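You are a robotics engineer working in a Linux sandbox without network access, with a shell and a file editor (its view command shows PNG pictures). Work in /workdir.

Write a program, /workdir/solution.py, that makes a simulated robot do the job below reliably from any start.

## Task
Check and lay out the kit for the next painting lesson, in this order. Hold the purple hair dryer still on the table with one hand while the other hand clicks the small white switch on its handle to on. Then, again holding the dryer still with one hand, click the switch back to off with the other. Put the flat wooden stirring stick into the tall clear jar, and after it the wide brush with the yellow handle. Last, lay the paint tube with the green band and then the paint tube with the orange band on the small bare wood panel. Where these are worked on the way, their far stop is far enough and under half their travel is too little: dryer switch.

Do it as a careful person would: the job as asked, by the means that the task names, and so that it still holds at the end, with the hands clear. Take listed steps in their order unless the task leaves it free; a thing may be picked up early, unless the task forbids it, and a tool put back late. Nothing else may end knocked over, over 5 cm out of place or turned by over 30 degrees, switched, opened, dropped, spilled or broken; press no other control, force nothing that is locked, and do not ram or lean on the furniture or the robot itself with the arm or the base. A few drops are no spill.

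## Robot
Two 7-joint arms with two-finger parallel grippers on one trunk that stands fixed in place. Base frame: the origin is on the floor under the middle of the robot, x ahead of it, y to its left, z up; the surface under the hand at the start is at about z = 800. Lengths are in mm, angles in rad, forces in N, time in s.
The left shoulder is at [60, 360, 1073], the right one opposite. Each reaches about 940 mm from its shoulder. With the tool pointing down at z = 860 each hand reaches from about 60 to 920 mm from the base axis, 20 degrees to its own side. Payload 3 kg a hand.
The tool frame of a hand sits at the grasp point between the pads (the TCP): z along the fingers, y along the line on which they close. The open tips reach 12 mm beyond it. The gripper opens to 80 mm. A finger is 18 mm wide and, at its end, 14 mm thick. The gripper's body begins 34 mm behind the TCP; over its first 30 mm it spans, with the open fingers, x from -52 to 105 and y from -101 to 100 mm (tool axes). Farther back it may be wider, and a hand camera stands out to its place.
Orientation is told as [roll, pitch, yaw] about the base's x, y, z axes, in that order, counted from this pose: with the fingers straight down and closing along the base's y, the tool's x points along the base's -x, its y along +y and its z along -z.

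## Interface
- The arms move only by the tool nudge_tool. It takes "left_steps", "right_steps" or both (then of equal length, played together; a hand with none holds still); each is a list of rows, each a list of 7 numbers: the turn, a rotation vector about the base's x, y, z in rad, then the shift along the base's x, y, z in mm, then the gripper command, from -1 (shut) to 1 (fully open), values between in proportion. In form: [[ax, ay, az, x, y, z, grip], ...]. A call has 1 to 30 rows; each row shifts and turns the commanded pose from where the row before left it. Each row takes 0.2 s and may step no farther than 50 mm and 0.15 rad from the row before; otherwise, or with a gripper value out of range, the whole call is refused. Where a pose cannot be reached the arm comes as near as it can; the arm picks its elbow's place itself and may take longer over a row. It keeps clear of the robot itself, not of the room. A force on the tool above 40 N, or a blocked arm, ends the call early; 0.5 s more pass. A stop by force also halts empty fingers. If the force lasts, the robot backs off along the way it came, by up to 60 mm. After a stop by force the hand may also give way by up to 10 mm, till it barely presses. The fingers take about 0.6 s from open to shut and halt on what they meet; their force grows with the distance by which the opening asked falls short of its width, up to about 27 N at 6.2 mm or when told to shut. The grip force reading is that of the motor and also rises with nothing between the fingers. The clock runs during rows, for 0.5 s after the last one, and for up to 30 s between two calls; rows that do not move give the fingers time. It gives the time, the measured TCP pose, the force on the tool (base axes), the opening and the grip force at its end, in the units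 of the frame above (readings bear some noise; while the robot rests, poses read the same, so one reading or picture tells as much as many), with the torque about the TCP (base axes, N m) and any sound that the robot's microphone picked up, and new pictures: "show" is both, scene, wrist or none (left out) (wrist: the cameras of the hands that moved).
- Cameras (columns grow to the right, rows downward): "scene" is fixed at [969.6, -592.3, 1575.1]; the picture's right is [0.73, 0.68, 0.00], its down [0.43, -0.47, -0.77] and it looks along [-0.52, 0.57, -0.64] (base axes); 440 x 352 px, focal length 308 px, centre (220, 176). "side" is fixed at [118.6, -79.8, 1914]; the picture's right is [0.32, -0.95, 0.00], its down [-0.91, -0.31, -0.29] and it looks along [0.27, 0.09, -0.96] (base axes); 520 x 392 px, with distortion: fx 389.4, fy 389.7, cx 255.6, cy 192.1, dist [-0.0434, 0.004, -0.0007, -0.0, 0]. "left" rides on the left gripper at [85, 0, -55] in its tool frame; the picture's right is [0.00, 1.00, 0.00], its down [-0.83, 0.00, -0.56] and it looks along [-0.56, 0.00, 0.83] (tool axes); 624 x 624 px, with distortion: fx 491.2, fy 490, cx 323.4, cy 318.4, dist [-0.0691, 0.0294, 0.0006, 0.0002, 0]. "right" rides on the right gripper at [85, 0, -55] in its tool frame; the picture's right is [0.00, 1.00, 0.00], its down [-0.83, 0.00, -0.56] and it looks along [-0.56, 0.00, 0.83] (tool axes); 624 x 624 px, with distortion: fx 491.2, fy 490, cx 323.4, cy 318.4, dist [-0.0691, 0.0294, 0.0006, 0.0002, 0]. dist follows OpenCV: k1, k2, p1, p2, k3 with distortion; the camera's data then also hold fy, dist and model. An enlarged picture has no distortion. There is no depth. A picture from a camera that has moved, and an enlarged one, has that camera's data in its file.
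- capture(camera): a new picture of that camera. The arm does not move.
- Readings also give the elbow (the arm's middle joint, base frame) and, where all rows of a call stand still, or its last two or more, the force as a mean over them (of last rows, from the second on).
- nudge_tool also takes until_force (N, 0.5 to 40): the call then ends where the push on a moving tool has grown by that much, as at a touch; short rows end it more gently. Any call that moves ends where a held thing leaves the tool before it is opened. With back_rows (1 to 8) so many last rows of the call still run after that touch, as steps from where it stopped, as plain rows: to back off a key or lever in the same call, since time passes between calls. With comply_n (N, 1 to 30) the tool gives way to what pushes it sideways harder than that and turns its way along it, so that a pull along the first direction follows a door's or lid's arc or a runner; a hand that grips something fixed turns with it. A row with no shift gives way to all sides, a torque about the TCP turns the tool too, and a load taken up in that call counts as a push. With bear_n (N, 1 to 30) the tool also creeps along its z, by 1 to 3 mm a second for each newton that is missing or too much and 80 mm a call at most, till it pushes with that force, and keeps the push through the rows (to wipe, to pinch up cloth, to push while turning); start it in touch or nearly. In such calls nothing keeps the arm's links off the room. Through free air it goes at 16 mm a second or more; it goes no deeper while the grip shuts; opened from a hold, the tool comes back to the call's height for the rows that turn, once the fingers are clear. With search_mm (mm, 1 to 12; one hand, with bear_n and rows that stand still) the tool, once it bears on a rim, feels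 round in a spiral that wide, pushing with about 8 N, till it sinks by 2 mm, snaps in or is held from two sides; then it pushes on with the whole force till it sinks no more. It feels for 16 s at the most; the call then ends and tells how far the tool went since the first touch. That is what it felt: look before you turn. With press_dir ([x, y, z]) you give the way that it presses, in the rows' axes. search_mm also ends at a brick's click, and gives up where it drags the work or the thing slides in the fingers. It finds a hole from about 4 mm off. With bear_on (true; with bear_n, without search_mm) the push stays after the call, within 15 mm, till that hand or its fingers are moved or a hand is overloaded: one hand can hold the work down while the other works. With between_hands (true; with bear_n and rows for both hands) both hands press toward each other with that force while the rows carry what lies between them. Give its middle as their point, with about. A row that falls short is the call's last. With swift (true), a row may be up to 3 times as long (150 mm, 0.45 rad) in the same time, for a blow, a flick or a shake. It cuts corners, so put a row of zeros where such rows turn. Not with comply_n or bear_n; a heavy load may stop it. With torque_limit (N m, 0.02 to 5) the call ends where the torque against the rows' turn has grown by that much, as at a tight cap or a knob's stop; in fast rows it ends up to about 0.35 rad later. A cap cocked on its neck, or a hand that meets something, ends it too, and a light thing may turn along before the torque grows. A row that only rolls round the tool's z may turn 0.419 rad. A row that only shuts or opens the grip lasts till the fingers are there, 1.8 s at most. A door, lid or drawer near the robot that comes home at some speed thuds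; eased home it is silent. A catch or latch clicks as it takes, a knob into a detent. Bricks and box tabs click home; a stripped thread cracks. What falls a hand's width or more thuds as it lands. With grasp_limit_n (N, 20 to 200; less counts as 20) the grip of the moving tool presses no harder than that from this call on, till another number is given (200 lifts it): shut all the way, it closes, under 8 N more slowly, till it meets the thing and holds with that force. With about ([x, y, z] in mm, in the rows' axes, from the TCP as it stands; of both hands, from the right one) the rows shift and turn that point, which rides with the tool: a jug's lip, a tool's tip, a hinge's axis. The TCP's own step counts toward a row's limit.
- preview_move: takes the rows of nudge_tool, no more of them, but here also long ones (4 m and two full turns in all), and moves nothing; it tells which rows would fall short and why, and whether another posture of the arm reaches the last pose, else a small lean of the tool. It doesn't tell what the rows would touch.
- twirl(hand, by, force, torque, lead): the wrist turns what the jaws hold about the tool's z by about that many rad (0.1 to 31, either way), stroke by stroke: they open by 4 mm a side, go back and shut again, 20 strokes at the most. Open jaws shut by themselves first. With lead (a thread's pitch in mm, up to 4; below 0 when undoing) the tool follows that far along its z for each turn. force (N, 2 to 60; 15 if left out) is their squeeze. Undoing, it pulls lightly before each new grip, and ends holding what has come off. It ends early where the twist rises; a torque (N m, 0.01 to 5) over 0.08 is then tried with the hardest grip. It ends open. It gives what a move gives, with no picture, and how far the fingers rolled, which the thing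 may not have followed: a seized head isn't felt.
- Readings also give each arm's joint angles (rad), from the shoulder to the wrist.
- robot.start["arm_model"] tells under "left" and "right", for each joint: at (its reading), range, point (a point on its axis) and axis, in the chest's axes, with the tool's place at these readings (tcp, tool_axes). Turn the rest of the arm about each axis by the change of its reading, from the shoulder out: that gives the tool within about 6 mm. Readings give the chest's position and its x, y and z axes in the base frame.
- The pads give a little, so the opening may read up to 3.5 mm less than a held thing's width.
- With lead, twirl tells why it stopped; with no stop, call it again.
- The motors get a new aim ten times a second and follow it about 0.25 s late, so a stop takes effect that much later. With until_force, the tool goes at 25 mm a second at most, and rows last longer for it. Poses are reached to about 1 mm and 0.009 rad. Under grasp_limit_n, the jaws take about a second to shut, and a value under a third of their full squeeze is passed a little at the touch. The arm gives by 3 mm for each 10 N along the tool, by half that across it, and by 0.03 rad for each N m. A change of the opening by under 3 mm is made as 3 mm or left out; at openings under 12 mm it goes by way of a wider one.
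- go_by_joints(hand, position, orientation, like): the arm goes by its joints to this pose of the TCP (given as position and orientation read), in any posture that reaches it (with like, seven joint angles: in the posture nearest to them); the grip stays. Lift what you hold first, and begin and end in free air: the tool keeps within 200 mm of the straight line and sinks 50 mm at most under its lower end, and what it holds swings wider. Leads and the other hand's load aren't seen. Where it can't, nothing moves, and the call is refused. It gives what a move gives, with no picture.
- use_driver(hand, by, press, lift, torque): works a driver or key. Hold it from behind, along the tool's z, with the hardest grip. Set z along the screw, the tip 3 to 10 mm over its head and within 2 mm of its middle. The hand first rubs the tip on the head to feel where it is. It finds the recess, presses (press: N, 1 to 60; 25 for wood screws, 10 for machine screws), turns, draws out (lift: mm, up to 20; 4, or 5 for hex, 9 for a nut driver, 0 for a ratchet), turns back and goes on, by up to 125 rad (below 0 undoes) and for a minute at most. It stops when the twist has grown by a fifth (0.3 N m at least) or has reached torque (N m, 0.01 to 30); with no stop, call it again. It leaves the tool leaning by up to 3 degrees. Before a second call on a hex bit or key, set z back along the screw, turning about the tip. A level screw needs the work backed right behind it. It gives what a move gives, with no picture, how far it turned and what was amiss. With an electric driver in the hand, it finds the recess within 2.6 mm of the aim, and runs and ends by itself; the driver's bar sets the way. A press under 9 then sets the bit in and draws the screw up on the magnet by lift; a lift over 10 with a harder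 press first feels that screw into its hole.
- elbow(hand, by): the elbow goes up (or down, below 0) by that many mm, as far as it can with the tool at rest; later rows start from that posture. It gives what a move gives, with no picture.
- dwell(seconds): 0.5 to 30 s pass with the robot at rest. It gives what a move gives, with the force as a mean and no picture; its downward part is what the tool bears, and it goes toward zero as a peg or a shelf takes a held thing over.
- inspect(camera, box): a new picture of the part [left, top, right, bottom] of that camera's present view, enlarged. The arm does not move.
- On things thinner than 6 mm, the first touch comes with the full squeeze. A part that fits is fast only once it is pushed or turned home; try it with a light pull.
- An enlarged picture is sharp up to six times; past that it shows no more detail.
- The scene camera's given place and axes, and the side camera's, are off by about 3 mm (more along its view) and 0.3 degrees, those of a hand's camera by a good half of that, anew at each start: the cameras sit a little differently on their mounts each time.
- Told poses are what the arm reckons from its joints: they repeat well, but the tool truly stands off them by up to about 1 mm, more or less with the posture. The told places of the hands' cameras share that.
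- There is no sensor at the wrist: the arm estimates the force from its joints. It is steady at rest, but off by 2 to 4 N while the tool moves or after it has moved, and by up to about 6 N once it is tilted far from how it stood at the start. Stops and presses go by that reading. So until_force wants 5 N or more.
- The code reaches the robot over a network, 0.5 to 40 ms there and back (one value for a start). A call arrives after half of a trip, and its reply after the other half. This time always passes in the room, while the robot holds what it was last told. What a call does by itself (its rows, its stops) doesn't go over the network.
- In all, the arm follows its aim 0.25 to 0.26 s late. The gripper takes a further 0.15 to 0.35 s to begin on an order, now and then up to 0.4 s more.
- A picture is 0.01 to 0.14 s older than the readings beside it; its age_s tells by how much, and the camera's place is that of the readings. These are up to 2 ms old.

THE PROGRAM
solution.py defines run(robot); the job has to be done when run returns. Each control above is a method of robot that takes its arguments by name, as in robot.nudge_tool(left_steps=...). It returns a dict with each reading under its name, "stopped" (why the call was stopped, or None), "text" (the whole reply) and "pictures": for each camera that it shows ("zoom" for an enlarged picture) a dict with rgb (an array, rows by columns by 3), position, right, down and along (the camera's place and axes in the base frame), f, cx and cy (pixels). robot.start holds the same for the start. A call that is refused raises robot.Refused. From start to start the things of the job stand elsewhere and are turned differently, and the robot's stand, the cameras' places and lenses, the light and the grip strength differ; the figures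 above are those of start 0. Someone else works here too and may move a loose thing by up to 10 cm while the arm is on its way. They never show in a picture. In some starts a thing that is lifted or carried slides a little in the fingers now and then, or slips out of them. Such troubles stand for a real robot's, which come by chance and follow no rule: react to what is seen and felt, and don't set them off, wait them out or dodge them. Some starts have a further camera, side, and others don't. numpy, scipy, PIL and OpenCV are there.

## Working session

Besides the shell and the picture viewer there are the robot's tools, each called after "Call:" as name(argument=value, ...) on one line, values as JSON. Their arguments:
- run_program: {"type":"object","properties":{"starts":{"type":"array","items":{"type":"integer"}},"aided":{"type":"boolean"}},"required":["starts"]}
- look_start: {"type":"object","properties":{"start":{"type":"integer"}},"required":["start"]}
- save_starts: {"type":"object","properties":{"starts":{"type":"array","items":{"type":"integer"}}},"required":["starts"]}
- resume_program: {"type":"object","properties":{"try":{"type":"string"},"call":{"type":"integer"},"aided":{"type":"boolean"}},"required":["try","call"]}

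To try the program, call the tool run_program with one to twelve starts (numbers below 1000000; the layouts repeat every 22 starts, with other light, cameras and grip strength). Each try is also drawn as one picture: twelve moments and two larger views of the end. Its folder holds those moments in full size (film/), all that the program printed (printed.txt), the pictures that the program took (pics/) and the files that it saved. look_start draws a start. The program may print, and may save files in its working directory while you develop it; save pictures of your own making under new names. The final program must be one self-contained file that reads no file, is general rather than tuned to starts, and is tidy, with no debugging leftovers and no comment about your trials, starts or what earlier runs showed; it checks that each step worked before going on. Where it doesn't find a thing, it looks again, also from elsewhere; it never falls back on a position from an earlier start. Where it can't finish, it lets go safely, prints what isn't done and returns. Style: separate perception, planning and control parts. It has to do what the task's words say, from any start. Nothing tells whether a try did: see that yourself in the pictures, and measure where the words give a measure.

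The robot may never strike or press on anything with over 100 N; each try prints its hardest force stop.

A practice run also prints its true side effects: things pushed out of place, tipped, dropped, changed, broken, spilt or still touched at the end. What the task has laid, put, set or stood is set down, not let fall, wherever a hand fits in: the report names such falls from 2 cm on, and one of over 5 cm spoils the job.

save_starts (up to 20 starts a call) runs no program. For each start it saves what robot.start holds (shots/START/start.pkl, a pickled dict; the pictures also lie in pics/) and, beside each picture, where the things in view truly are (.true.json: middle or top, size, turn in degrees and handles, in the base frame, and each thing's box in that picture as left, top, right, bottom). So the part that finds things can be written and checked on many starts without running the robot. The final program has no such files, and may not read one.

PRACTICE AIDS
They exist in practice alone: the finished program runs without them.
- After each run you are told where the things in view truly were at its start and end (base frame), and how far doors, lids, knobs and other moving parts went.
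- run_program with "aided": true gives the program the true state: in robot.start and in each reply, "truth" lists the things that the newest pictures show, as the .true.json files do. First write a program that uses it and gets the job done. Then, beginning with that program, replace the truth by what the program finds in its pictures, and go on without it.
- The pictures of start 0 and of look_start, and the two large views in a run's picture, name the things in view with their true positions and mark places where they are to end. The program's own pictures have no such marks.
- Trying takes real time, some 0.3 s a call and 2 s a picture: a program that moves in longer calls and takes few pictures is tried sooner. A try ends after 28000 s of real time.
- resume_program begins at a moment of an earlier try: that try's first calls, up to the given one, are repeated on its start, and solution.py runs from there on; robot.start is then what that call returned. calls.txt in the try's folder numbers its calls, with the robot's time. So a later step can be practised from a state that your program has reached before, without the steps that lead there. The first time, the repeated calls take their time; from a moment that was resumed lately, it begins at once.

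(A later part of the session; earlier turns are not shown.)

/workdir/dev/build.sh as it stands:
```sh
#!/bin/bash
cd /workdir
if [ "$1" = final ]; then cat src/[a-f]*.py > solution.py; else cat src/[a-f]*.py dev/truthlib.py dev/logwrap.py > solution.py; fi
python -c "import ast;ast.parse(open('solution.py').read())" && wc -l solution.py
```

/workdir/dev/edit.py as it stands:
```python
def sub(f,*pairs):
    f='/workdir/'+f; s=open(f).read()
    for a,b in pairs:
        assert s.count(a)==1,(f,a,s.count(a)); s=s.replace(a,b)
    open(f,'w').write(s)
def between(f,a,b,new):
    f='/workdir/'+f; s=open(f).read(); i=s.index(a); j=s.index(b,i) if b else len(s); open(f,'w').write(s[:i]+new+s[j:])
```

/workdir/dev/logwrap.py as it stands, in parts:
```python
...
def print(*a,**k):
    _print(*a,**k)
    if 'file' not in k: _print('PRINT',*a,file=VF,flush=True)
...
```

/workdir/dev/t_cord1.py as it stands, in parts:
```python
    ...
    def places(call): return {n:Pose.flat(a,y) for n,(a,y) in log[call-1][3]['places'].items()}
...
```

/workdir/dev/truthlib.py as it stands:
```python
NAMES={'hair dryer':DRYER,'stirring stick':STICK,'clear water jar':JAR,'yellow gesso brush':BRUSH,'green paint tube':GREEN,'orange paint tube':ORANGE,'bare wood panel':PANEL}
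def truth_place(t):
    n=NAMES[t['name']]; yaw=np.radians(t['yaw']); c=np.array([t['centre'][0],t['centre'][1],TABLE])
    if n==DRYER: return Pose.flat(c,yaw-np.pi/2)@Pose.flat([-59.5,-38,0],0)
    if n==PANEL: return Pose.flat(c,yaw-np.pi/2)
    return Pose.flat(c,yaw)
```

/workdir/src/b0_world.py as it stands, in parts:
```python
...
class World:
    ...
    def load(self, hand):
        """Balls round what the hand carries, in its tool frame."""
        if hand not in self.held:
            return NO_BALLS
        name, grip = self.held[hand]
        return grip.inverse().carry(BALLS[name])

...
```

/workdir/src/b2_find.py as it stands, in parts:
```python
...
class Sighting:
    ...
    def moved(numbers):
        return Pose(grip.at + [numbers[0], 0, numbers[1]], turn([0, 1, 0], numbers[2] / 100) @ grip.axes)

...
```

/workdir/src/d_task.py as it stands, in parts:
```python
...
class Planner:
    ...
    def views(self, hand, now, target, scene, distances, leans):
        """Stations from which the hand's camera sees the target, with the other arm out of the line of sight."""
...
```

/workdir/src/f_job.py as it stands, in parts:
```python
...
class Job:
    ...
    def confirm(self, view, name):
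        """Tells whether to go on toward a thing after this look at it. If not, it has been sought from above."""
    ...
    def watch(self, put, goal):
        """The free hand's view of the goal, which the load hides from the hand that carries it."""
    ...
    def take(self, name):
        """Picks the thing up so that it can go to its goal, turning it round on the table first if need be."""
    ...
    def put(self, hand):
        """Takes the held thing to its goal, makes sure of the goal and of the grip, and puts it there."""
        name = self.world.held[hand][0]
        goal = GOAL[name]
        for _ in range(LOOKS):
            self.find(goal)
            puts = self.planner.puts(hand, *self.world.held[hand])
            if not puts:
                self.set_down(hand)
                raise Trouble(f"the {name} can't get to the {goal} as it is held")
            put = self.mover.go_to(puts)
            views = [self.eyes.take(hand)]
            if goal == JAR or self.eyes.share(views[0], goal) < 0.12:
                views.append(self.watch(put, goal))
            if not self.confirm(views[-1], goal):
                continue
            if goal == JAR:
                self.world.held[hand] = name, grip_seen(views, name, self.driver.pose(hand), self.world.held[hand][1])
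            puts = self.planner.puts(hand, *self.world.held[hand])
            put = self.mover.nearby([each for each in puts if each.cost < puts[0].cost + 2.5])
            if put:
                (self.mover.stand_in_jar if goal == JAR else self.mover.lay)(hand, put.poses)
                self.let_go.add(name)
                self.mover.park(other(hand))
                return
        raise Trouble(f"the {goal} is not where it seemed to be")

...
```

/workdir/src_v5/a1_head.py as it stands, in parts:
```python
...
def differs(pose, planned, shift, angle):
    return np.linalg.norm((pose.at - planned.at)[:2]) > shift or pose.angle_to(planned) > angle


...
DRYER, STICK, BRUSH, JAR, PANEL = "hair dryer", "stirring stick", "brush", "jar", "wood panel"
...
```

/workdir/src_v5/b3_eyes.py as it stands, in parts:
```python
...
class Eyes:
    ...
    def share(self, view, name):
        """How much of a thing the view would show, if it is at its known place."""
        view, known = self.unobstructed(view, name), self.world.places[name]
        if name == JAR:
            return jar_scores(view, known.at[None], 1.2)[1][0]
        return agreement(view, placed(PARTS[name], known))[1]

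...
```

Call:
run_program(starts=[5126,20043,33002,61097,90204,132027,198006,271597,374008,488893,660010,902011], aided=false)

```text
start 5126: the program ran to its end; ended at 254 s after 156 calls; force stops 0; side effects: none; picture: runs/022_start5126/film.png
truly, at the start (base frame, mm): hair dryer middle [590.0, -194.0, 835.0], turned 90.0 degrees; dryer switch middle [599.0, -232.0, 855.0], slid to 0.0 (shut 0.0, open 13.0); stirring stick middle [490.0, 97.0, 801.0], turned 146.0 degrees; clear water jar middle [434.0, 282.0, 885.0], turned 23.0 degrees; yellow gesso brush middle [369.0, -176.0, 805.0], turned 10.0 degrees; green paint tube middle [324.0, -250.0, 809.0], turned 7.0 degrees; bare wood panel middle [700.0, -50.0, 804.0], turned 90.0 degrees; orange paint tube middle [777.0, -177.0, 810.0], turned -159.0 degrees
truly, at the end (base frame, mm): hair dryer middle [590.0, -194.0, 835.0], turned 90.0 degrees; dryer switch middle [599.0, -232.0, 855.0], slid to 0.0 (shut 0.0, open 13.0); stirring stick middle [408.0, 268.0, 878.0], turned 53.0 degrees; clear water jar middle [434.0, 282.0, 885.0], turned 23.0 degrees; yellow gesso brush middle [417.0, 276.0, 899.0], turned 3.0 degrees; green paint tube middle [699.0, -19.0, 818.0], turned 0.0 degrees; bare wood panel middle [700.0, -50.0, 804.0], turned 90.0 degrees; orange paint tube middle [700.0, -80.0, 819.0], turned 180.0 degrees
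truly, parts that move: dryer switch slides from 0 (shut) to 13 (open) mm: 0 at the start, 0 to 13 on the way, 0 at the end
Done.

start 20043: the program ran to its end; ended at 269 s after 161 calls; force stops 0; side effects: none; picture: runs/022_start20043/film.png
truly, at the start (base frame, mm): hair dryer middle [540.0, -144.0, 835.0], turned 90.0 degrees; dryer switch middle [549.0, -182.0, 855.0], slid to 0.0 (shut 0.0, open 13.0); stirring stick middle [334.0, 75.0, 801.0], turned -81.0 degrees; clear water jar middle [378.0, 251.0, 885.0], turned 18.0 degrees; yellow gesso brush middle [251.0, 124.0, 805.0], turned -90.0 degrees; green paint tube middle [291.0, -160.0, 809.0], turned -25.0 degrees; bare wood panel middle [650.0, 0.0, 804.0], turned 90.0 degrees; orange paint tube middle [767.0, -171.0, 810.0], turned 140.0 degrees
truly, at the end (base frame, mm): hair dryer middle [540.0, -144.0, 835.0], turned 90.0 degrees; dryer switch middle [549.0, -182.0, 855.0], slid to 0.0 (shut 0.0, open 13.0); stirring stick middle [353.0, 246.0, 878.0], turned -159.0 degrees; clear water jar middle [378.0, 251.0, 885.0], turned 18.0 degrees; yellow gesso brush middle [365.0, 251.0, 898.0], turned -178.0 degrees; green paint tube middle [650.0, -30.0, 818.0], turned 0.0 degrees; bare wood panel middle [650.0, 0.0, 804.0], turned 90.0 degrees; orange paint tube middle [656.0, 31.0, 819.0], turned -180.0 degrees
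truly, parts that move: dryer switch slides from 0 (shut) to 13 (open) mm: 0 at the start, 0 to 13 on the way, 0 at the end
Done.

start 33002: the program ran to its end; ended at 345 s after 206 calls; force stops 0; side effects: none; picture: runs/022_start33002/film.png
truly, at the start (base frame, mm): hair dryer middle [590.0, -94.0, 835.0], turned 90.0 degrees; dryer switch middle [599.0, -132.0, 855.0], slid to 0.0 (shut 0.0, open 13.0); stirring stick middle [462.0, 64.0, 801.0], turned 139.0 degrees; clear water jar middle [411.0, 221.0, 885.0], turned -176.0 degrees; yellow gesso brush middle [341.0, 337.0, 805.0], turned 157.0 degrees; green paint tube middle [409.0, -116.0, 809.0], turned -83.0 degrees; bare wood panel middle [700.0, 50.0, 804.0], turned 90.0 degrees; orange paint tube middle [771.0, -241.0, 810.0], turned 135.0 degrees
truly, at the end (base frame, mm): hair dryer middle [590.0, -94.0, 835.0], turned 90.0 degrees; dryer switch middle [599.0, -132.0, 855.0], slid to 0.0 (shut 0.0, open 13.0); stirring stick middle [385.0, 235.0, 878.0], turned -31.0 degrees; clear water jar middle [411.0, 221.0, 885.0], turned -176.0 degrees; yellow gesso brush middle [399.0, 227.0, 897.0], turned -24.0 degrees; green paint tube middle [699.0, 22.0, 818.0], turned 0.0 degrees; bare wood panel middle [700.0, 50.0, 804.0], turned 90.0 degrees; orange paint tube middle [714.0, 84.0, 819.0], turned 180.0 degrees
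truly, parts that move: dryer switch slides from 0 (shut) to 13 (open) mm: 0 at the start, 0 to 13 on the way, 0 at the end
Done.

start 61097: the program ran to its end; ended at 282 s after 165 calls; force stops 0; side effects: none; picture: runs/022_start61097/film.png
truly, at the start (base frame, mm): hair dryer middle [640.0, -144.0, 835.0], turned 90.0 degrees; dryer switch middle [649.0, -182.0, 855.0], slid to 0.0 (shut 0.0, open 13.0); stirring stick middle [363.0, 167.0, 801.0], turned -59.0 degrees; clear water jar middle [522.0, 282.0, 885.0], turned -107.0 degrees; yellow gesso brush middle [487.0, -85.0, 805.0], turned -91.0 degrees; green paint tube middle [373.0, 2.0, 809.0], turned 56.0 degrees; bare wood panel middle [858.0, 13.0, 804.0], turned 83.0 degrees; orange paint tube middle [813.0, -253.0, 810.0], turned -137.0 degrees; hair dryer cord middle [514.0, -365.0, 807.0]
truly, at the end (base frame, mm): hair dryer middle [640.0, -143.0, 835.0], turned 90.0 degrees; dryer switch middle [649.0, -181.0, 855.0], slid to 0.0 (shut 0.0, open 13.0); stirring stick middle [499.0, 283.0, 877.0], turned -178.0 degrees; clear water jar middle [522.0, 282.0, 885.0], turned -107.0 degrees; yellow gesso brush middle [516.0, 294.0, 898.0], turned -68.0 degrees; green paint tube middle [867.0, 42.0, 818.0], turned 173.0 degrees; bare wood panel middle [858.0, 13.0, 804.0], turned 83.0 degrees; orange paint tube middle [854.0, -14.0, 819.0], turned 175.0 degrees
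truly, parts that move: dryer switch slides from 0 (shut) to 13 (open) mm: 0 at the start, 0 to 13 on the way, 0 at the end
Done.

start 90204: the program ran to its end; ended at 273 s after 158 calls; force stops 0; side effects: none; picture: runs/022_start90204/film.png
truly, at the start (base frame, mm): hair dryer middle [540.0, -194.0, 835.0], turned 90.0 degrees; dryer switch middle [549.0, -232.0, 855.0], slid to 0.0 (shut 0.0, open 13.0); stirring stick middle [382.0, -8.0, 801.0], turned -31.0 degrees; clear water jar middle [331.0, 247.0, 885.0], turned 146.0 degrees; yellow gesso brush middle [270.0, 20.0, 805.0], turned 90.0 degrees; green paint tube middle [275.0, -133.0, 809.0], turned -180.0 degrees; bare wood panel middle [780.0, -140.0, 804.0], turned -72.0 degrees; orange paint tube middle [827.0, -323.0, 810.0], turned -2.0 degrees; hair dryer cord middle [415.0, -416.0, 807.0]; hair dryer plug middle [270.0, -648.0, 930.0], turned -180.0 degrees
truly, at the end (base frame, mm): hair dryer middle [542.0, -194.0, 835.0], turned 91.0 degrees; dryer switch middle [552.0, -231.0, 855.0], slid to 0.0 (shut 0.0, open 13.0); stirring stick middle [349.0, 243.0, 875.0], turned 172.0 degrees; clear water jar middle [334.0, 247.0, 885.0], turned 145.0 degrees; yellow gesso brush middle [312.0, 250.0, 899.0], turned 45.0 degrees; green paint tube middle [772.0, -110.0, 818.0], turned -161.0 degrees; bare wood panel middle [780.0, -140.0, 804.0], turned -72.0 degrees; orange paint tube middle [789.0, -167.0, 819.0], turned 19.0 degrees
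truly, parts that move: dryer switch slides from 0 (shut) to 13 (open) mm: 0 at the start, 0 to 13 on the way, 0 at the end
Done.

start 132027: the program ran to its end; ended at 283 s after 161 calls; force stops 0; side effects: none; picture: runs/022_start132027/film.png
truly, at the start (base frame, mm): hair dryer middle [540.0, -194.0, 835.0], turned 90.0 degrees; dryer switch middle [549.0, -232.0, 855.0], slid to 0.0 (shut 0.0, open 13.0); stirring stick middle [478.0, -48.0, 801.0], turned -170.0 degrees; clear water jar middle [352.0, 53.0, 885.0], turned 100.0 degrees; yellow gesso brush middle [296.0, 236.0, 805.0], turned -8.0 degrees; green paint tube middle [369.0, -117.0, 809.0], turned -2.0 degrees; bare wood panel middle [650.0, -50.0, 804.0], turned 90.0 degrees; orange paint tube middle [863.0, -278.0, 810.0], turned 55.0 degrees; hair dryer cord middle [415.0, -416.0, 807.0]
truly, at the end (base frame, mm): hair dryer middle [540.0, -194.0, 835.0], turned 90.0 degrees; dryer switch middle [549.0, -232.0, 855.0], slid to 0.0 (shut 0.0, open 13.0); stirring stick middle [339.0, 29.0, 878.0], turned 54.0 degrees; clear water jar middle [352.0, 53.0, 885.0], turned 100.0 degrees; yellow gesso brush middle [333.0, 45.0, 900.0], turned -158.0 degrees; green paint tube middle [649.0, -80.0, 818.0], turned 1.0 degrees; bare wood panel middle [650.0, -50.0, 804.0], turned 90.0 degrees; orange paint tube middle [654.0, -19.0, 819.0], turned 180.0 degrees
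truly, parts that move: dryer switch slides from 0 (shut) to 13 (open) mm: 0 at the start, 0 to 13 on the way, 0 at the end
Done.

start 198006: the program ran to its end; ended at 266 s after 156 calls; force stops 0; side effects: none; picture: runs/022_start198006/film.png
truly, at the start (base frame, mm): hair dryer middle [540.0, -194.0, 835.0], turned 90.0 degrees; dryer switch middle [549.0, -232.0, 855.0], slid to 0.0 (shut 0.0, open 13.0); stirring stick middle [410.0, 49.0, 801.0], turned -9.0 degrees; clear water jar middle [298.0, 188.0, 885.0], turned -96.0 degrees; yellow gesso brush middle [270.0, 20.0, 805.0], turned 90.0 degrees; green paint tube middle [448.0, -40.0, 809.0], turned 178.0 degrees; bare wood panel middle [777.0, -89.0, 804.0], turned -112.0 degrees; orange paint tube middle [722.0, -285.0, 813.0], turned 39.0 degrees
truly, at the end (base frame, mm): hair dryer middle [540.0, -194.0, 835.0], turned 90.0 degrees; dryer switch middle [549.0, -232.0, 855.0], slid to 0.0 (shut 0.0, open 13.0); stirring stick middle [274.0, 205.0, 878.0], turned 137.0 degrees; clear water jar middle [298.0, 188.0, 885.0], turned -96.0 degrees; yellow gesso brush middle [283.0, 196.0, 899.0], turned -22.0 degrees; green paint tube middle [766.0, -117.0, 818.0], turned 158.0 degrees; bare wood panel middle [777.0, -89.0, 804.0], turned -112.0 degrees; orange paint tube middle [790.0, -64.0, 819.0], turned 163.0 degrees
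truly, parts that move: dryer switch slides from 0 (shut) to 13 (open) mm: 0 at the start, 0 to 13 on the way, 0 at the end
Done.

start 271597: the program ran to its end; ended at 266 s after 158 calls; force stops 0; side effects: none; picture: runs/022_start271597/film.png
truly, at the start (base frame, mm): hair dryer middle [590.0, -144.0, 835.0], turned 90.0 degrees; dryer switch middle [599.0, -182.0, 855.0], slid to 0.0 (shut 0.0, open 13.0); stirring stick middle [381.0, 3.0, 801.0], turned 140.0 degrees; clear water jar middle [425.0, 207.0, 885.0], turned 156.0 degrees; yellow gesso brush middle [311.0, 230.0, 805.0], turned 79.0 degrees; green paint tube middle [396.0, -161.0, 809.0], turned 175.0 degrees; bare wood panel middle [700.0, 0.0, 804.0], turned 90.0 degrees; orange paint tube middle [780.0, -313.0, 810.0], turned -56.0 degrees; hair dryer cord middle [465.0, -366.0, 807.0]
truly, at the end (base frame, mm): hair dryer middle [590.0, -144.0, 835.0], turned 90.0 degrees; dryer switch middle [600.0, -182.0, 855.0], slid to 0.0 (shut 0.0, open 13.0); stirring stick middle [398.0, 219.0, 878.0], turned 157.0 degrees; clear water jar middle [425.0, 207.0, 885.0], turned 156.0 degrees; yellow gesso brush middle [412.0, 219.0, 899.0], turned -24.0 degrees; green paint tube middle [699.0, 31.0, 818.0], turned -1.0 degrees; bare wood panel middle [700.0, 0.0, 804.0], turned 90.0 degrees; orange paint tube middle [701.0, -30.0, 819.0], turned -179.0 degrees
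truly, parts that move: dryer switch slides from 0 (shut) to 13 (open) mm: 0 at the start, 0 to 13 on the way, 0 at the end
Done.

start 374008: the program ran to its end; ended at 265 s after 156 calls; force stops 0; side effects: none; picture: runs/022_start374008/film.png
truly, at the start (base frame, mm): hair dryer middle [590.0, -194.0, 835.0], turned 90.0 degrees; dryer switch middle [599.0, -232.0, 855.0], slid to 0.0 (shut 0.0, open 13.0); stirring stick middle [456.0, -92.0, 801.0], turned -73.0 degrees; clear water jar middle [517.0, 292.0, 885.0], turned -93.0 degrees; yellow gesso brush middle [380.0, -22.0, 805.0], turned 76.0 degrees; green paint tube middle [366.0, -223.0, 809.0], turned 101.0 degrees; bare wood panel middle [700.0, -50.0, 804.0], turned 90.0 degrees; orange paint tube middle [869.0, -106.0, 810.0], turned -26.0 degrees
truly, at the end (base frame, mm): hair dryer middle [590.0, -195.0, 835.0], turned 90.0 degrees; dryer switch middle [599.0, -233.0, 855.0], slid to 0.0 (shut 0.0, open 13.0); stirring stick middle [538.0, 313.0, 878.0], turned -131.0 degrees; clear water jar middle [517.0, 292.0, 885.0], turned -93.0 degrees; yellow gesso brush middle [501.0, 295.0, 898.0], turned -22.0 degrees; green paint tube middle [707.0, -20.0, 818.0], turned 180.0 degrees; bare wood panel middle [700.0, -50.0, 804.0], turned 90.0 degrees; orange paint tube middle [702.0, -78.0, 819.0], turned 0.0 degrees
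truly, parts that move: dryer switch slides from 0 (shut) to 13 (open) mm: 0 at the start, 0 to 13 on the way, 0 at the end
Done.

start 488893: the program ran to its end; ended at 262 s after 154 calls; force stops 0; side effects: none; picture: runs/022_start488893/film.png
truly, at the start (base frame, mm): hair dryer middle [540.0, -194.0, 835.0], turned 90.0 degrees; dryer switch middle [549.0, -232.0, 855.0], slid to 0.0 (shut 0.0, open 13.0); stirring stick middle [468.0, -82.0, 801.0], turned -141.0 degrees; clear water jar middle [307.0, 288.0, 885.0], turned -125.0 degrees; yellow gesso brush middle [308.0, -12.0, 805.0], turned 92.0 degrees; green paint tube middle [262.0, -223.0, 809.0], turned -66.0 degrees; bare wood panel middle [734.0, -44.0, 804.0], turned 89.0 degrees; orange paint tube middle [876.0, -297.0, 810.0], turned 100.0 degrees
truly, at the end (base frame, mm): hair dryer middle [540.0, -193.0, 835.0], turned 90.0 degrees; dryer switch middle [549.0, -231.0, 855.0], slid to 0.0 (shut 0.0, open 13.0); stirring stick middle [316.0, 314.0, 878.0], turned -112.0 degrees; clear water jar middle [307.0, 288.0, 885.0], turned -125.0 degrees; yellow gesso brush middle [292.0, 293.0, 898.0], turned -24.0 degrees; green paint tube middle [741.0, -13.0, 818.0], turned 179.0 degrees; bare wood panel middle [734.0, -44.0, 804.0], turned 89.0 degrees; orange paint tube middle [734.0, -73.0, 819.0], turned 179.0 degrees
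truly, parts that move: dryer switch slides from 0 (shut) to 13 (open) mm: 0 at the start, 0 to 13 on the way, 0 at the end
Done.

start 660010: the program ran to its end; ended at 256 s after 154 calls; force stops 0; side effects: none; picture: runs/022_start660010/film.png
truly, at the start (base frame, mm): hair dryer middle [640.0, -94.0, 835.0], turned 90.0 degrees; dryer switch middle [649.0, -132.0, 855.0], slid to 0.0 (shut 0.0, open 13.0); stirring stick middle [482.0, 32.0, 801.0], turned -19.0 degrees; clear water jar middle [544.0, 235.0, 885.0], turned -19.0 degrees; yellow gesso brush middle [417.0, 311.0, 805.0], turned -106.0 degrees; green paint tube middle [431.0, -93.0, 809.0], turned 114.0 degrees; bare wood panel middle [750.0, 50.0, 804.0], turned 90.0 degrees; orange paint tube middle [842.0, -211.0, 810.0], turned 55.0 degrees; hair dryer cord middle [515.0, -316.0, 807.0]; hair dryer plug middle [370.0, -548.0, 930.0], turned -180.0 degrees
truly, at the end (base frame, mm): hair dryer middle [641.0, -94.0, 835.0], turned 90.0 degrees; dryer switch middle [650.0, -132.0, 855.0], slid to 0.0 (shut 0.0, open 13.0); stirring stick middle [563.0, 254.0, 878.0], turned -134.0 degrees; clear water jar middle [544.0, 235.0, 885.0], turned -19.0 degrees; yellow gesso brush middle [553.0, 224.0, 898.0], turned 133.0 degrees; green paint tube middle [750.0, 80.0, 818.0], turned -1.0 degrees; bare wood panel middle [750.0, 50.0, 804.0], turned 90.0 degrees; orange paint tube middle [744.0, 16.0, 819.0], turned 1.0 degrees
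truly, parts that move: dryer switch slides from 0 (shut) to 13 (open) mm: 0 at the start, 0 to 13 on the way, 0 at the end
Done.

start 902011: the program ran to its end; ended at 257 s after 153 calls; force stops 0; side effects: none; picture: runs/022_start902011/film.png
truly, at the start (base frame, mm): hair dryer middle [590.0, -144.0, 835.0], turned 90.0 degrees; dryer switch middle [599.0, -182.0, 855.0], slid to 0.0 (shut 0.0, open 13.0); stirring stick middle [328.0, 14.0, 801.0], turned 101.0 degrees; clear water jar middle [375.0, 286.0, 885.0], turned -98.0 degrees; yellow gesso brush middle [414.0, 148.0, 805.0], turned 2.0 degrees; green paint tube middle [348.0, -167.0, 809.0], turned -45.0 degrees; bare wood panel middle [700.0, 0.0, 804.0], turned 90.0 degrees; orange paint tube middle [767.0, -237.0, 811.0], turned -98.0 degrees; hair dryer cord middle [465.0, -366.0, 807.0]
truly, at the end (base frame, mm): hair dryer middle [590.0, -144.0, 835.0], turned 90.0 degrees; dryer switch middle [599.0, -182.0, 855.0], slid to 0.0 (shut 0.0, open 13.0); stirring stick middle [349.0, 295.0, 878.0], turned -10.0 degrees; clear water jar middle [375.0, 286.0, 885.0], turned -98.0 degrees; yellow gesso brush middle [357.0, 293.0, 900.0], turned 155.0 degrees; green paint tube middle [701.0, -30.0, 818.0], turned -179.0 degrees; bare wood panel middle [700.0, 0.0, 804.0], turned 90.0 degrees; orange paint tube middle [701.0, 28.0, 819.0], turned -2.0 degrees
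truly, parts that move: dryer switch slides from 0 (shut) to 13 (open) mm: 0 at the start, 0 to 13 on the way, 0 at the end
Done.
```

View /workdir/runs/022_start90204/film.png

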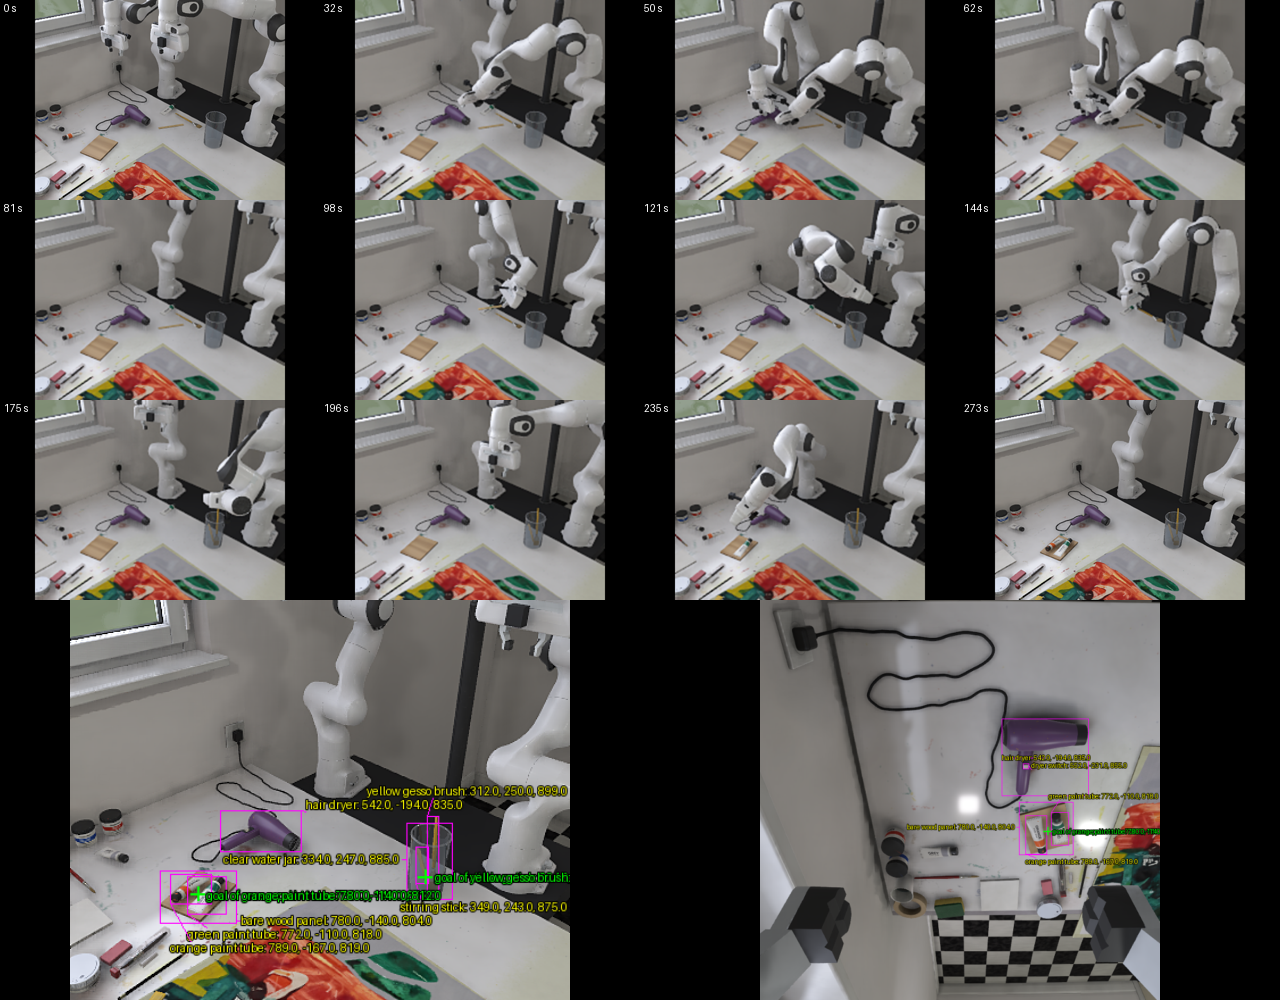

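```bash
cd /workdir && cp solution.py tmp/solution_final1.py && sed -n 45,110p runs/022_start90204/calls.txt | cut -c1-200
```

```text
45 87.0 s nudge_tool
46 88.1 s nudge_tool
47 88.2 s capture
48 89.1 s nudge_tool
49 90.8 s nudge_tool
50 92.5 s nudge_tool
51 93.8 s nudge_tool
52 95.1 s nudge_tool
53 96.6 s nudge_tool
54 97.7 s nudge_tool
55 101.1 s go_by_joints
56 102.9 s go_by_joints
57 102.9 s capture
58 104.2 s nudge_tool
59 106.6 s go_by_joints
60 106.6 s capture
61 107.8 s nudge_tool
62 115.1 s nudge_tool
63 115.9 s nudge_tool
64 117.8 s nudge_tool
65 118.7 s nudge_tool
66 120.5 s nudge_tool
67 121.4 s nudge_tool
68 123.8 s go_by_joints
69 126.2 s go_by_joints
70 128.2 s go_by_joints
71 130.0 s go_by_joints
72 130.0 s capture
73 133.0 s nudge_tool
74 135.0 s go_by_joints
75 135.0 s capture
76 136.0 s nudge_tool
77 137.2 s nudge_tool
78 137.2 s capture
79 138.2 s nudge_tool
80 139.8 s nudge_tool
81 141.8 s nudge_tool
82 142.9 s nudge_tool
83 144.4 s nudge_tool
84 145.6 s nudge_tool
85 148.4 s go_by_joints
86 149.9 s go_by_joints
87 151.1 s go_by_joints
88 151.1 s capture
89 152.8 s nudge_tool
90 154.7 s go_by_joints
91 156.5 s go_by_joints
92 156.5 s capture
93 158.0 s nudge_tool
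94 164.5 s nudge_tool
95 166.2 s nudge_tool
96 169.1 s nudge_tool
97 170.2 s nudge_tool
98 171.9 s nudge_tool
99 172.8 s nudge_tool
100 175.4 s go_by_joints
101 177.2 s go_by_joints
102 181.5 s go_by_joints
103 183.2 s go_by_joints
104 185.6 s go_by_joints
105 185.6 s capture
106 189.9 s go_by_joints
107 192.3 s go_by_joints
108 193.4 s nudge_tool
109 195.5 s go_by_joints
110 197.5 s go_by_joints
```

```bash
cd /workdir && dev/build.sh
```

```text
2169 solution.py
```

Call:
run_program(starts=[90204], aided=true)

```text
start 90204: the program ran to its end; ended at 270 s after 155 calls; force stops 0; side effects: none; picture: runs/023_start90204/film.png
truly, at the start (base frame, mm): hair dryer middle [540.0, -194.0, 835.0], turned 90.0 degrees; dryer switch middle [549.0, -232.0, 855.0], slid to 0.0 (shut 0.0, open 13.0); stirring stick middle [382.0, -8.0, 801.0], turned -31.0 degrees; clear water jar middle [331.0, 247.0, 885.0], turned 146.0 degrees; yellow gesso brush middle [270.0, 20.0, 805.0], turned 90.0 degrees; green paint tube middle [275.0, -133.0, 809.0], turned -180.0 degrees; bare wood panel middle [780.0, -140.0, 804.0], turned -72.0 degrees; orange paint tube middle [827.0, -323.0, 810.0], turned -2.0 degrees; hair dryer cord middle [415.0, -416.0, 807.0]; hair dryer plug middle [270.0, -648.0, 930.0], turned -180.0 degrees
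truly, at the end (base frame, mm): hair dryer middle [540.0, -194.0, 835.0], turned 90.0 degrees; dryer switch middle [550.0, -232.0, 855.0], slid to 0.0 (shut 0.0, open 13.0); stirring stick middle [301.0, 244.0, 878.0], turned 5.0 degrees; clear water jar middle [331.0, 247.0, 885.0], turned 146.0 degrees; yellow gesso brush middle [319.0, 259.0, 899.0], turned -27.0 degrees; green paint tube middle [772.0, -111.0, 818.0], turned -162.0 degrees; bare wood panel middle [780.0, -140.0, 804.0], turned -72.0 degrees; orange paint tube middle [790.0, -168.0, 819.0], turned 18.0 degrees
truly, parts that move: dryer switch slides from 0 (shut) to 13 (open) mm: 0 at the start, 0 to 13 on the way, 0 at the end
grip x-70 z14 p0.30 r0.00 s+1 -> x-76 z13 p0.35 r0.00 s+1 @ 89
Done.
```

```bash
cd /workdir && dev/build.sh final; R=$(ls -d runs/*_start90204 | tail -1); python - <<EOF
import pickle
L=pickle.load(open('$R/log.pkl','rb'))
last=None
for i,(c,a,r,w) in enumerate(L):
    for t in r.get('truth') or []:
        if t['name']=='clear water jar' and t['centre']!=last: print(i+1,t['centre']); last=t['centre']
EOF
sed -n '/\[54\]/,/\[72\]/p' $R/verbose.txt | cut -c1-190 | grep -v "^> \(go_to\|find\|view_of\|nearby\|confirm\)"
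```

```text
2085 solution.py
1 [331.0, 247.0, 885.0]
  [54] 99.6 go_by right p=[429.8, 179.9, 1149.7] F=[0.8, 2.5, 1.1] w=14.8 
  [55] 100.8 go_by right p=[327.4, 247.9, 1135.5] F=[2.3, 2.1, 1.3] w=14.5 
< go_to right cost 4.6 [323.6 247.7 971.2]  0.1s
  [56] capture right
> watch jar
  [57] 102.1 nudge left p=[299.8, 370.5, 1452.9] F=[-1.9, -0.5, -0.1] w=80.0 
  [58] 104.5 go_by left p=[178.1, 247.0, 1201.2] F=[-0.4, -1.4, 0.6] w=80.0 
< go_to left cost 1.0 [ 178.4  247.7 1201.9]  0.0s
  [59] capture left
    saw jar [329.4 247.7 800. ] 0 q0.82 sh0.96 err [1.7 0.3] -146.0 
    saw brush [268.5  21.  800. ] 90 q0.98 sh0.88 err [1.  1.5] 0.3 
< confirm True 0.1s
    GRIP x65 z16 p-0.58 r0.00 s-1 -> x65 z16 p-0.58 r0.00 s-1 [ 320.1  247.8 1069.3] [[320.0, 248.0, 1066.0]] [[0.94, 0.46], [0.89, 0.79]]
< nearby right cost 4.6 [322.6 247.7 971.2]  0.0s
> stand_in_jar right
  [60] 105.6 nudge right p=[327.4, 247.8, 1135.5] F=[1.9, 2.1, 0.8] w=14.5 
  [61] 112.2 nudge right p=[323.4, 247.4, 988.6] F=[0.6, 2.9, 0.7] w=14.5 
  [62] 112.9 nudge right p=[323.6, 247.6, 983.5] F=[1.9, 2.4, -1.3] w=14.5 
  [63] 115.2 nudge right p=[322.8, 247.5, 971.0] F=[0.8, 1.6, -0.6] w=14.5 
JUMP 64 stirring stick [315.0, 247.0, 899.0] -3.0 [301.0, 244.0, 878.0] 5.0
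  [64] 116.2 nudge right p=[322.8, 247.4, 971.0] F=[0.9, 1.4, -0.4] w=25.5 
  [65] 117.9 nudge right p=[353.8, 247.3, 1047.3] F=[0.8, 2.0, -0.2] w=25.5 
  [66] 119.0 nudge right p=[353.3, 247.4, 1107.7] F=[1.6, 3.5, 1.3] w=25.5 
  [67] 121.4 go_by left p=[299.5, 370.2, 1453.0] F=[-0.5, -1.7, -0.1] w=80.0 
> is_in_place stirring stick
  [68] 123.6 go_by right p=[473.4, -73.3, 1341.4] F=[1.1, 0.9, 0.4] w=25.5 
  [69] 125.7 go_by right p=[299.6, -370.1, 1452.9] F=[1.1, 0.3, 1.9] w=25.5 
  [70] 127.5 go_by left p=[366.0, 232.8, 1116.6] F=[-0.5, -1.6, -0.1] w=80.0 
< go_to left cost 0.2 [ 365.8  232.6 1116.7]  0.0s
  [71] capture left
    saw jar [330.9 247.2 800. ] 0 q0.92 sh1.00 err [ 0.2 -0.1] -146.0 
< is_in_place True 0.3s
> take brush
  [72] 129.4 nudge left p=[366.0, 232.9, 1116.7] F=[-0.4, -1.6, -0.2] w=27.5 
```

```bash
cd /workdir && R=runs/023_start90204; sed -n '/\[72\]/,/\[103\]/p' $R/verbose.txt | cut -c1-190 | grep -v "^> \(go_to\|find\|view_of\|nearby\|confirm\)"; python - <<EOF
import pickle,numpy as np
from scipy.spatial.transform import Rotation as Ro
np.set_printoptions(precision=1,suppress=True)
L=pickle.load(open('$R/log.pkl','rb'))
N={'stirring stick':'stirring stick','brush':'yellow gesso brush','green paint tube':'green paint tube','orange paint tube':'orange paint tube'}
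st=None
for i,(c,a,r,w) in enumerate(L):
    if 'left_position' in r: st=r
    for h,(n,ga,gx) in w['held'].items():
        for t in r.get('truth') or []:
            if t['name']==N[n]:
                R=Ro.from_euler('xyz',st[h+'_orientation']).as_matrix()@np.diag([-1,1,-1])
                print(i+1,c[:5],n,R.T@(np.array(t['centre'])-st[h+'_position']),st[h+'_gripper_width'])
EOF
```

```text
  [72] 129.4 nudge left p=[366.0, 232.9, 1116.7] F=[-0.4, -1.6, -0.2] w=27.5 
  [73] 131.3 go_by left p=[268.5, -48.9, 942.9] F=[0.1, -0.5, -0.4] w=27.5 
< go_to left cost 0.1 [268.8 -49.  812.9] x-70 z13 p0.30 r0.00 s+1 0.0s
  [74] capture left
    saw brush [270.   19.9 800. ] 90 q0.99 sh0.71 err [-0.1  0. ] 0.2 
< confirm True 0.2s
< nearby left cost 0.0 [270.2 -50.1 812.9] x-70 z13 p0.30 r0.00 s+1 0.0s
  [75] 132.4 nudge left p=[270.0, -50.0, 942.8] F=[-0.6, -0.2, -0.4] w=27.5 
  [76] 133.5 nudge left p=[270.8, -50.2, 857.5] F=[-1.1, -1.0, 0.0] w=27.5 
  [77] capture left
    saw brush [270.3  18.7 800. ] 90 q0.97 sh0.63 err [-1.3 -0.3] 0.2 
< confirm True 0.2s
> grasp brush
  [78] 134.6 nudge left p=[269.9, -51.2, 839.0] F=[-1.4, -0.7, -0.3] w=27.5 
  [79] 136.3 nudge left p=[270.8, -51.6, 817.7] F=[-1.2, -0.9, 0.8] w=27.5 
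  [80] 138.0 nudge left p=[270.8, -51.2, 814.5] F=[-1.4, -1.3, 0.2] w=27.5 stopped in row 6 (left hand): the force on the tool changed by as much as was asked; the commanded pose now lies on
  [81] 139.2 nudge left p=[270.8, -51.2, 814.5] F=[-1.4, -1.2, 0.2] w=6.7 
  [82] 140.7 nudge left p=[271.0, -51.4, 857.6] F=[0.2, -0.7, -1.6] w=6.7 
  [83] 141.8 nudge left p=[270.8, -50.8, 945.2] F=[-0.8, -0.7, -0.8] w=6.7 
> put left
  [84] 146.3 go_by left p=[283.9, 206.7, 1206.5] F=[-0.1, -3.2, -1.0] w=6.4 
  [85] 147.4 go_by left p=[301.2, 259.7, 1162.2] F=[-1.7, -2.9, -1.5] w=6.1 
< go_to left cost 0.1 [319.5 251.9 975.2]  0.2s
  [86] capture left
> watch jar
  [87] 148.9 nudge right p=[300.2, -370.0, 1452.9] F=[-0.1, 1.2, 0.2] w=79.5 
  [88] 151.8 go_by right p=[431.5, 4.0, 1107.2] F=[2.0, 1.0, 1.0] w=79.5 
< go_to right cost 3.1 [ 431.9    3.4 1106.7]  0.0s
  [89] capture right
    saw jar [330.9 251.7 800. ] 0 q0.79 sh0.97 err [ 2.7 -3.9] -146.0 
< confirm True 0.1s
    GRIP x-70 z14 p0.30 r0.00 s+1 -> x-76 z13 p0.35 r0.00 s+1 [ 303.2  259.  1085.4] [[307.0, 257.0, 1085.0]] [[0.91, 0.39], [0.97, 0.7]]
PRINT grip x-70 z14 p0.30 r0.00 s+1 -> x-76 z13 p0.35 r0.00 s+1 @ 89
< nearby left cost 0.0 [316.9 257.5 977.6]  0.0s
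> stand_in_jar left
  [90] 153.2 nudge left p=[298.9, 265.4, 1167.1] F=[-0.7, -2.9, -2.6] w=6.1 
  [91] 159.8 nudge left p=[313.1, 259.1, 1021.1] F=[-1.6, -2.1, -0.6] w=6.1 
  [92] 161.5 nudge left p=[316.4, 257.7, 990.7] F=[-1.4, -1.9, 0.8] w=6.1 
  [93] 164.1 nudge left p=[316.4, 257.6, 979.7] F=[-2.6, -2.4, 1.7] w=6.1 stopped in row 10 (left hand): the force on the tool changed by as much as was asked; the commanded pose now lies on
JUMP 94 yellow gesso brush [327.0, 253.0, 901.0] -23.0 [319.0, 259.0, 899.0] -27.0
  [94] 165.2 nudge left p=[316.4, 257.5, 979.7] F=[-2.3, -2.6, 0.8] w=24.1 
  [95] 166.9 nudge left p=[347.2, 245.4, 1052.5] F=[-2.0, -2.7, -1.9] w=24.1 
  [96] 167.9 nudge left p=[347.0, 245.5, 1112.4] F=[-1.0, -1.1, -1.8] w=24.1 
  [97] 170.7 go_by right p=[300.3, -370.4, 1453.0] F=[0.7, 2.0, 2.0] w=79.5 
> is_in_place brush
  [98] 175.7 go_by left p=[300.1, 370.1, 1453.1] F=[-0.2, -1.2, -1.2] w=24.1 
  [99] 178.1 go_by right p=[470.6, -91.1, 1335.4] F=[0.8, -0.7, 1.1] w=79.5 
  [100] 180.4 go_by right p=[367.0, 235.8, 1117.2] F=[1.4, 2.2, 1.5] w=79.5 
< go_to right cost 0.6 [ 367.3  236.6 1116.7]  0.0s
  [101] capture right
    saw jar [330.9 247.2 800. ] 0 q0.87 sh1.00 err [ 0.2 -0.1] -146.0 
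< is_in_place True 0.4s
> take green paint tube
  [102] 184.9 go_by right p=[470.7, -90.9, 1333.9] F=[-0.3, -0.2, -1.0] w=79.5 
  [103] 187.3 go_by right p=[301.2, -369.7, 1453.3] F=[-1.4, 2.1, 2.8] w=79.5 
52 nudge stirring stick [47.8  1.  47.8] 14.8
53 nudge stirring stick [47.5  1.3 47.3] 14.8
54 go_by stirring stick [47.7  1.  47.9] 14.8
55 go_by stirring stick [48.2  0.  50.6] 14.5
56 captu stirring stick [48.2  0.  50.6] 14.5
57 nudge stirring stick [48.2  0.2 50.6] 14.5
58 go_by stirring stick [48.3 -0.2 50.8] 14.5
59 captu stirring stick [48.3 -0.2 50.8] 14.5
60 nudge stirring stick [48.5  0.5 50.3] 14.5
61 nudge stirring stick [49.8  0.6 52.1] 14.5
62 nudge stirring stick [49.6 -0.2 52.2] 14.5
63 nudge stirring stick [49.8  0.1 52.6] 14.5
82 nudge brush [65.4  0.2 30.3] 6.7
83 nudge brush [65.9  0.4 29.9] 6.7
84 go_by brush [66.9  0.  33.4] 6.4
85 go_by brush [69.7  0.2 34. ] 6.1
86 captu brush [69.7  0.2 34. ] 6.1
87 nudge brush [69.8  0.1 34.2] 6.1
88 go_by brush [69.5  0.4 34.9] 6.1
89 captu brush [69.5  0.4 34.9] 6.1
90 nudge brush [71.   0.6 34.5] 6.1
91 nudge brush [70.6  0.2 35.2] 6.1
92 nudge brush [71.5  0.5 34.8] 6.1
93 nudge brush [71.5  0.3 34.8] 6.1
114 nudge green paint tube [-18.7  -0.3  17.4] 33.9
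115 captu green paint tube [-18.7  -0.3  17.4] 33.9
116 nudge green paint tube [-18.5   0.1  19.2] 33.3
117 captu green paint tube [-18.5   0.1  19.2] 33.3
118 nudge green paint tube [-18.9  -0.1  18.7] 33.3
119 go_by green paint tube [-18.2  -0.6  18.7] 33.3
120 captu green paint tube [-18.2  -0.6  18.7] 33.3
121 nudge green paint tube [-17.9  -0.2  19. ] 33.3
122 nudge green paint tube [-18.8  -0.9  19.1] 33.3
123 nudge green paint tube [-18.6  -0.9  19.1] 33.1
140 nudge orange paint tube [-20.   -0.1   7.8] 31.6
141 captu orange paint tube [-20.   -0.1   7.8] 31.6
142 nudge orange paint tube [-19.2   0.2   7.8] 31.6
143 captu orange paint tube [-19.2   0.2   7.8] 31.6
144 nudge orange paint tube [-19.9  -0.3   7.8] 31.6
145 go_by orange paint tube [-19.8  -0.7   8.2] 31.6
146 captu orange paint tube [-19.8  -0.7   8.2] 31.6
147 nudge orange paint tube [-19.1  -0.3   7.8] 31.6
148 nudge orange paint tube [-19.5   0.3   7.9] 31.6
149 nudge orange paint tube [-20.1   0.3   7.1] 31.6
```

```bash
cd /workdir && python - <<'EOF'
import cv2,glob,numpy as np
fs=sorted(glob.glob('runs/022_start90204/pics/*.png')); print([f.split('/')[-1] for f in fs])
EOF
```

```text
['000_left.png', '000_right.png', '000_scene.png', '000_side.png', '001_left.png', '001_right.png', '002_left.png', '002_right.png', '010_left.png', '012_left.png', '019_right.png', '021_right.png', '030_right.png', '031_right.png', '033_right.png', '042_right.png', '055_right.png', '059_right.png', '071_right.png', '075_left.png', '090_left.png', '093_left.png', '097_left.png', '108_left.png', '113_right.png', '129_right.png', '136_left.png', '139_left.png', '145_left.png', '147_left.png', '150_left.png', '160_right.png', '164_right.png', '167_right.png', '173_right.png', '175_right.png', '178_right.png', '187_right.png']
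```

```bash
cd /workdir && python - <<'EOF'
import glob,re,numpy as np,collections,pickle,os
d=collections.defaultdict(list)
rows=[]
for f in sorted(glob.glob('runs/01[0-9]*/verbose.txt')+glob.glob('runs/02*/verbose.txt')):
    ctx=None; out=[]
    for l in open(f):
        m=re.match(r'> (survey|watch|is_in_place|take|hold_dryer|put)',l)
        if m: ctx=m[1]
        m=re.search(r'saw jar \[(.*?)\].*q([\d.]+) sh([\d.]+) err \[(.*?)\]',l)
        if m:
            e=np.array(m[4].split(),float)
            if np.linalg.norm(e)<15: d[ctx].append(np.linalg.norm(e)); out.append('%s%.1f'%(ctx[0],np.linalg.norm(e)))
    if out: rows.append((f.split('/')[1],' '.join(out)))
for k,v in d.items(): print(k,len(v),np.percentile(v,[50,75,90,100]).round(1))
for r in rows[-22:]: print(*r)
EOF
```

```text
survey 35 [1.3 1.9 2.6 3.9]
watch 73 [ 2.1  3.9  5.  10.6]
is_in_place 92 [0.9 1.2 1.5 2.1]
take 5 [1.  1.2 1.6 1.8]
018_start110001 s1.8 i1.1 i2.1 w2.5 i0.4 w1.6 i0.4
018_start110002 s1.1 i1.0 i1.2 w4.1 i0.7 w4.0 i1.1
018_start110003 s2.8 i0.6 i1.3 t1.0 w5.2 i1.0 w1.2 w3.9 i0.3
018_start110004 s1.1 i1.6 i1.1 w2.2 i1.2 i1.0
018_start110005 s1.9
019_start110006 s0.6 w4.9 i0.4 w3.1 i0.1
019_start110007 s1.1 w0.1 i0.5 w0.6 i1.2
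019_start110008 s3.9 w1.9 i0.8 w5.2 i1.1
019_start110009 s0.4 w3.1 i1.3 w2.0 i0.7
020_start110000 s1.2 i0.3 i1.2 t1.8 w3.9 i0.7 w10.6 w1.2 i0.2
020_start110004 s1.2 i1.2 i1.3 w1.8 i1.2 i1.4 i1.0 t0.9 w2.1 i0.9
020_start110005 s1.1 i0.6 i0.1 w0.5 i0.6 w2.5 i1.0
020_start110010 s3.0 i1.7 i1.8 w1.1 i1.2 w2.1 i1.2
020_start110011 s1.6 w3.9 i1.3 i1.5 i1.5 w3.9 i1.3
020_start110012 s0.9 w1.8 i1.1 w1.8 i0.9
021_start110000 s1.3 i0.1 i1.7 t1.2 w2.0 i1.3 w6.3 w0.1 w1.5 i0.6
021_start110013 s1.4 w4.0 w3.8 i1.6 i0.0 i0.4 t0.4 w0.7 i0.0
021_start110014 s0.9 w2.0 w0.2 w1.3 i0.6 w2.0 i0.9
021_start110015 s2.0 w4.9 w1.6 w1.2 i0.5 w1.4 i0.5
021_start110016 s1.6 i0.9 i0.8 w0.8 i0.9 w0.6 i1.3
021_start110017 s1.3 w0.8 i1.4 w5.0 i1.5
023_start90204 s0.9 w1.7 i0.2 w4.7 i0.2
```

```bash
cd /workdir && cat > /tmp/e.py <<'EOF'
exec(open('dev/edit.py').read())
sub('src/f_job.py',("""            views = [self.eyes.take(hand)]
            if goal == JAR or self.eyes.share(views[0], goal) < 0.12:
                views.append(self.watch(put, goal))
            if not self.confirm(views[-1], goal):
                continue
""","""            views, known = [self.eyes.take(hand)], self.world.places[goal]
            if goal == JAR or self.eyes.share(views[0], goal) < 0.12:
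                views.append(self.watch(put, goal))
            if not self.confirm(views[-1], goal):
                continue
            if len(views) > 1 and not differs(self.world.places[goal], known, 7, 0.05):
                self.world.places[goal] = known     # a view from the side is less exact than one from above
"""))
EOF
python /tmp/e.py && dev/build.sh && cat > dev/t_slides.py <<'EOF'
import sys,glob,pickle,numpy as np
from scipy.spatial.transform import Rotation as Ro
np.set_printoptions(precision=0,suppress=True)
N={'stirring stick':'stirring stick','brush':'yellow gesso brush','green paint tube':'green paint tube','orange paint tube':'orange paint tube'}
for R in sorted(sum((glob.glob(f'runs/{a}*') for a in sys.argv[1:]),[])):
    try: L=pickle.load(open(R+'/log.pkl','rb'))
    except FileNotFoundError: continue
    st=None; rel={}; first={}; moved=[]; last={}
    for i,(c,a,r,w) in enumerate(L):
        if 'left_position' in r: st=r
        for h,(n,ga,gx) in w['held'].items():
            for t in r.get('truth') or []:
                if t['name']==N[n]:
                    M=Ro.from_euler('xyz',st[h+'_orientation']).as_matrix()@np.diag([-1,1,-1])
                    rel.setdefault(n,[]).append(M.T@(np.array(t['centre'])-st[h+'_position']))
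        for t in r.get('truth') or []:
            k=t['name']; ever=[N[n] for n in rel]
            if k in last and k not in ever and 'cord' not in k and 'switch' not in k and np.linalg.norm(np.subtract(last[k],t['centre']))>3 and k not in [N[n] for n,_,_ in L[min(i+1,len(L)-1)][3]['held'].values()]: moved.append((i+1,k,np.subtract(t['centre'],last[k])))
            last[k]=t['centre']
    print(R[5:],' '.join('%s %.0f'%(n[:5],np.linalg.norm(np.array(v)-v[0],axis=1).max()) for n,v in rel.items()),moved or '')
EOF
python dev/t_slides.py 019 023
```

```text
2171 solution.py
019_start110006 stirr 1 brush 1 green 1 orang 2 
019_start110007 stirr 2 brush 1 green 1 orang 1 
019_start110008 stirr 1 brush 1 green 1 orang 3 
019_start110009 stirr 1 brush 1 green 3 orang 1 
023_start90204 stirr 5 brush 8 green 2 orang 1 
```

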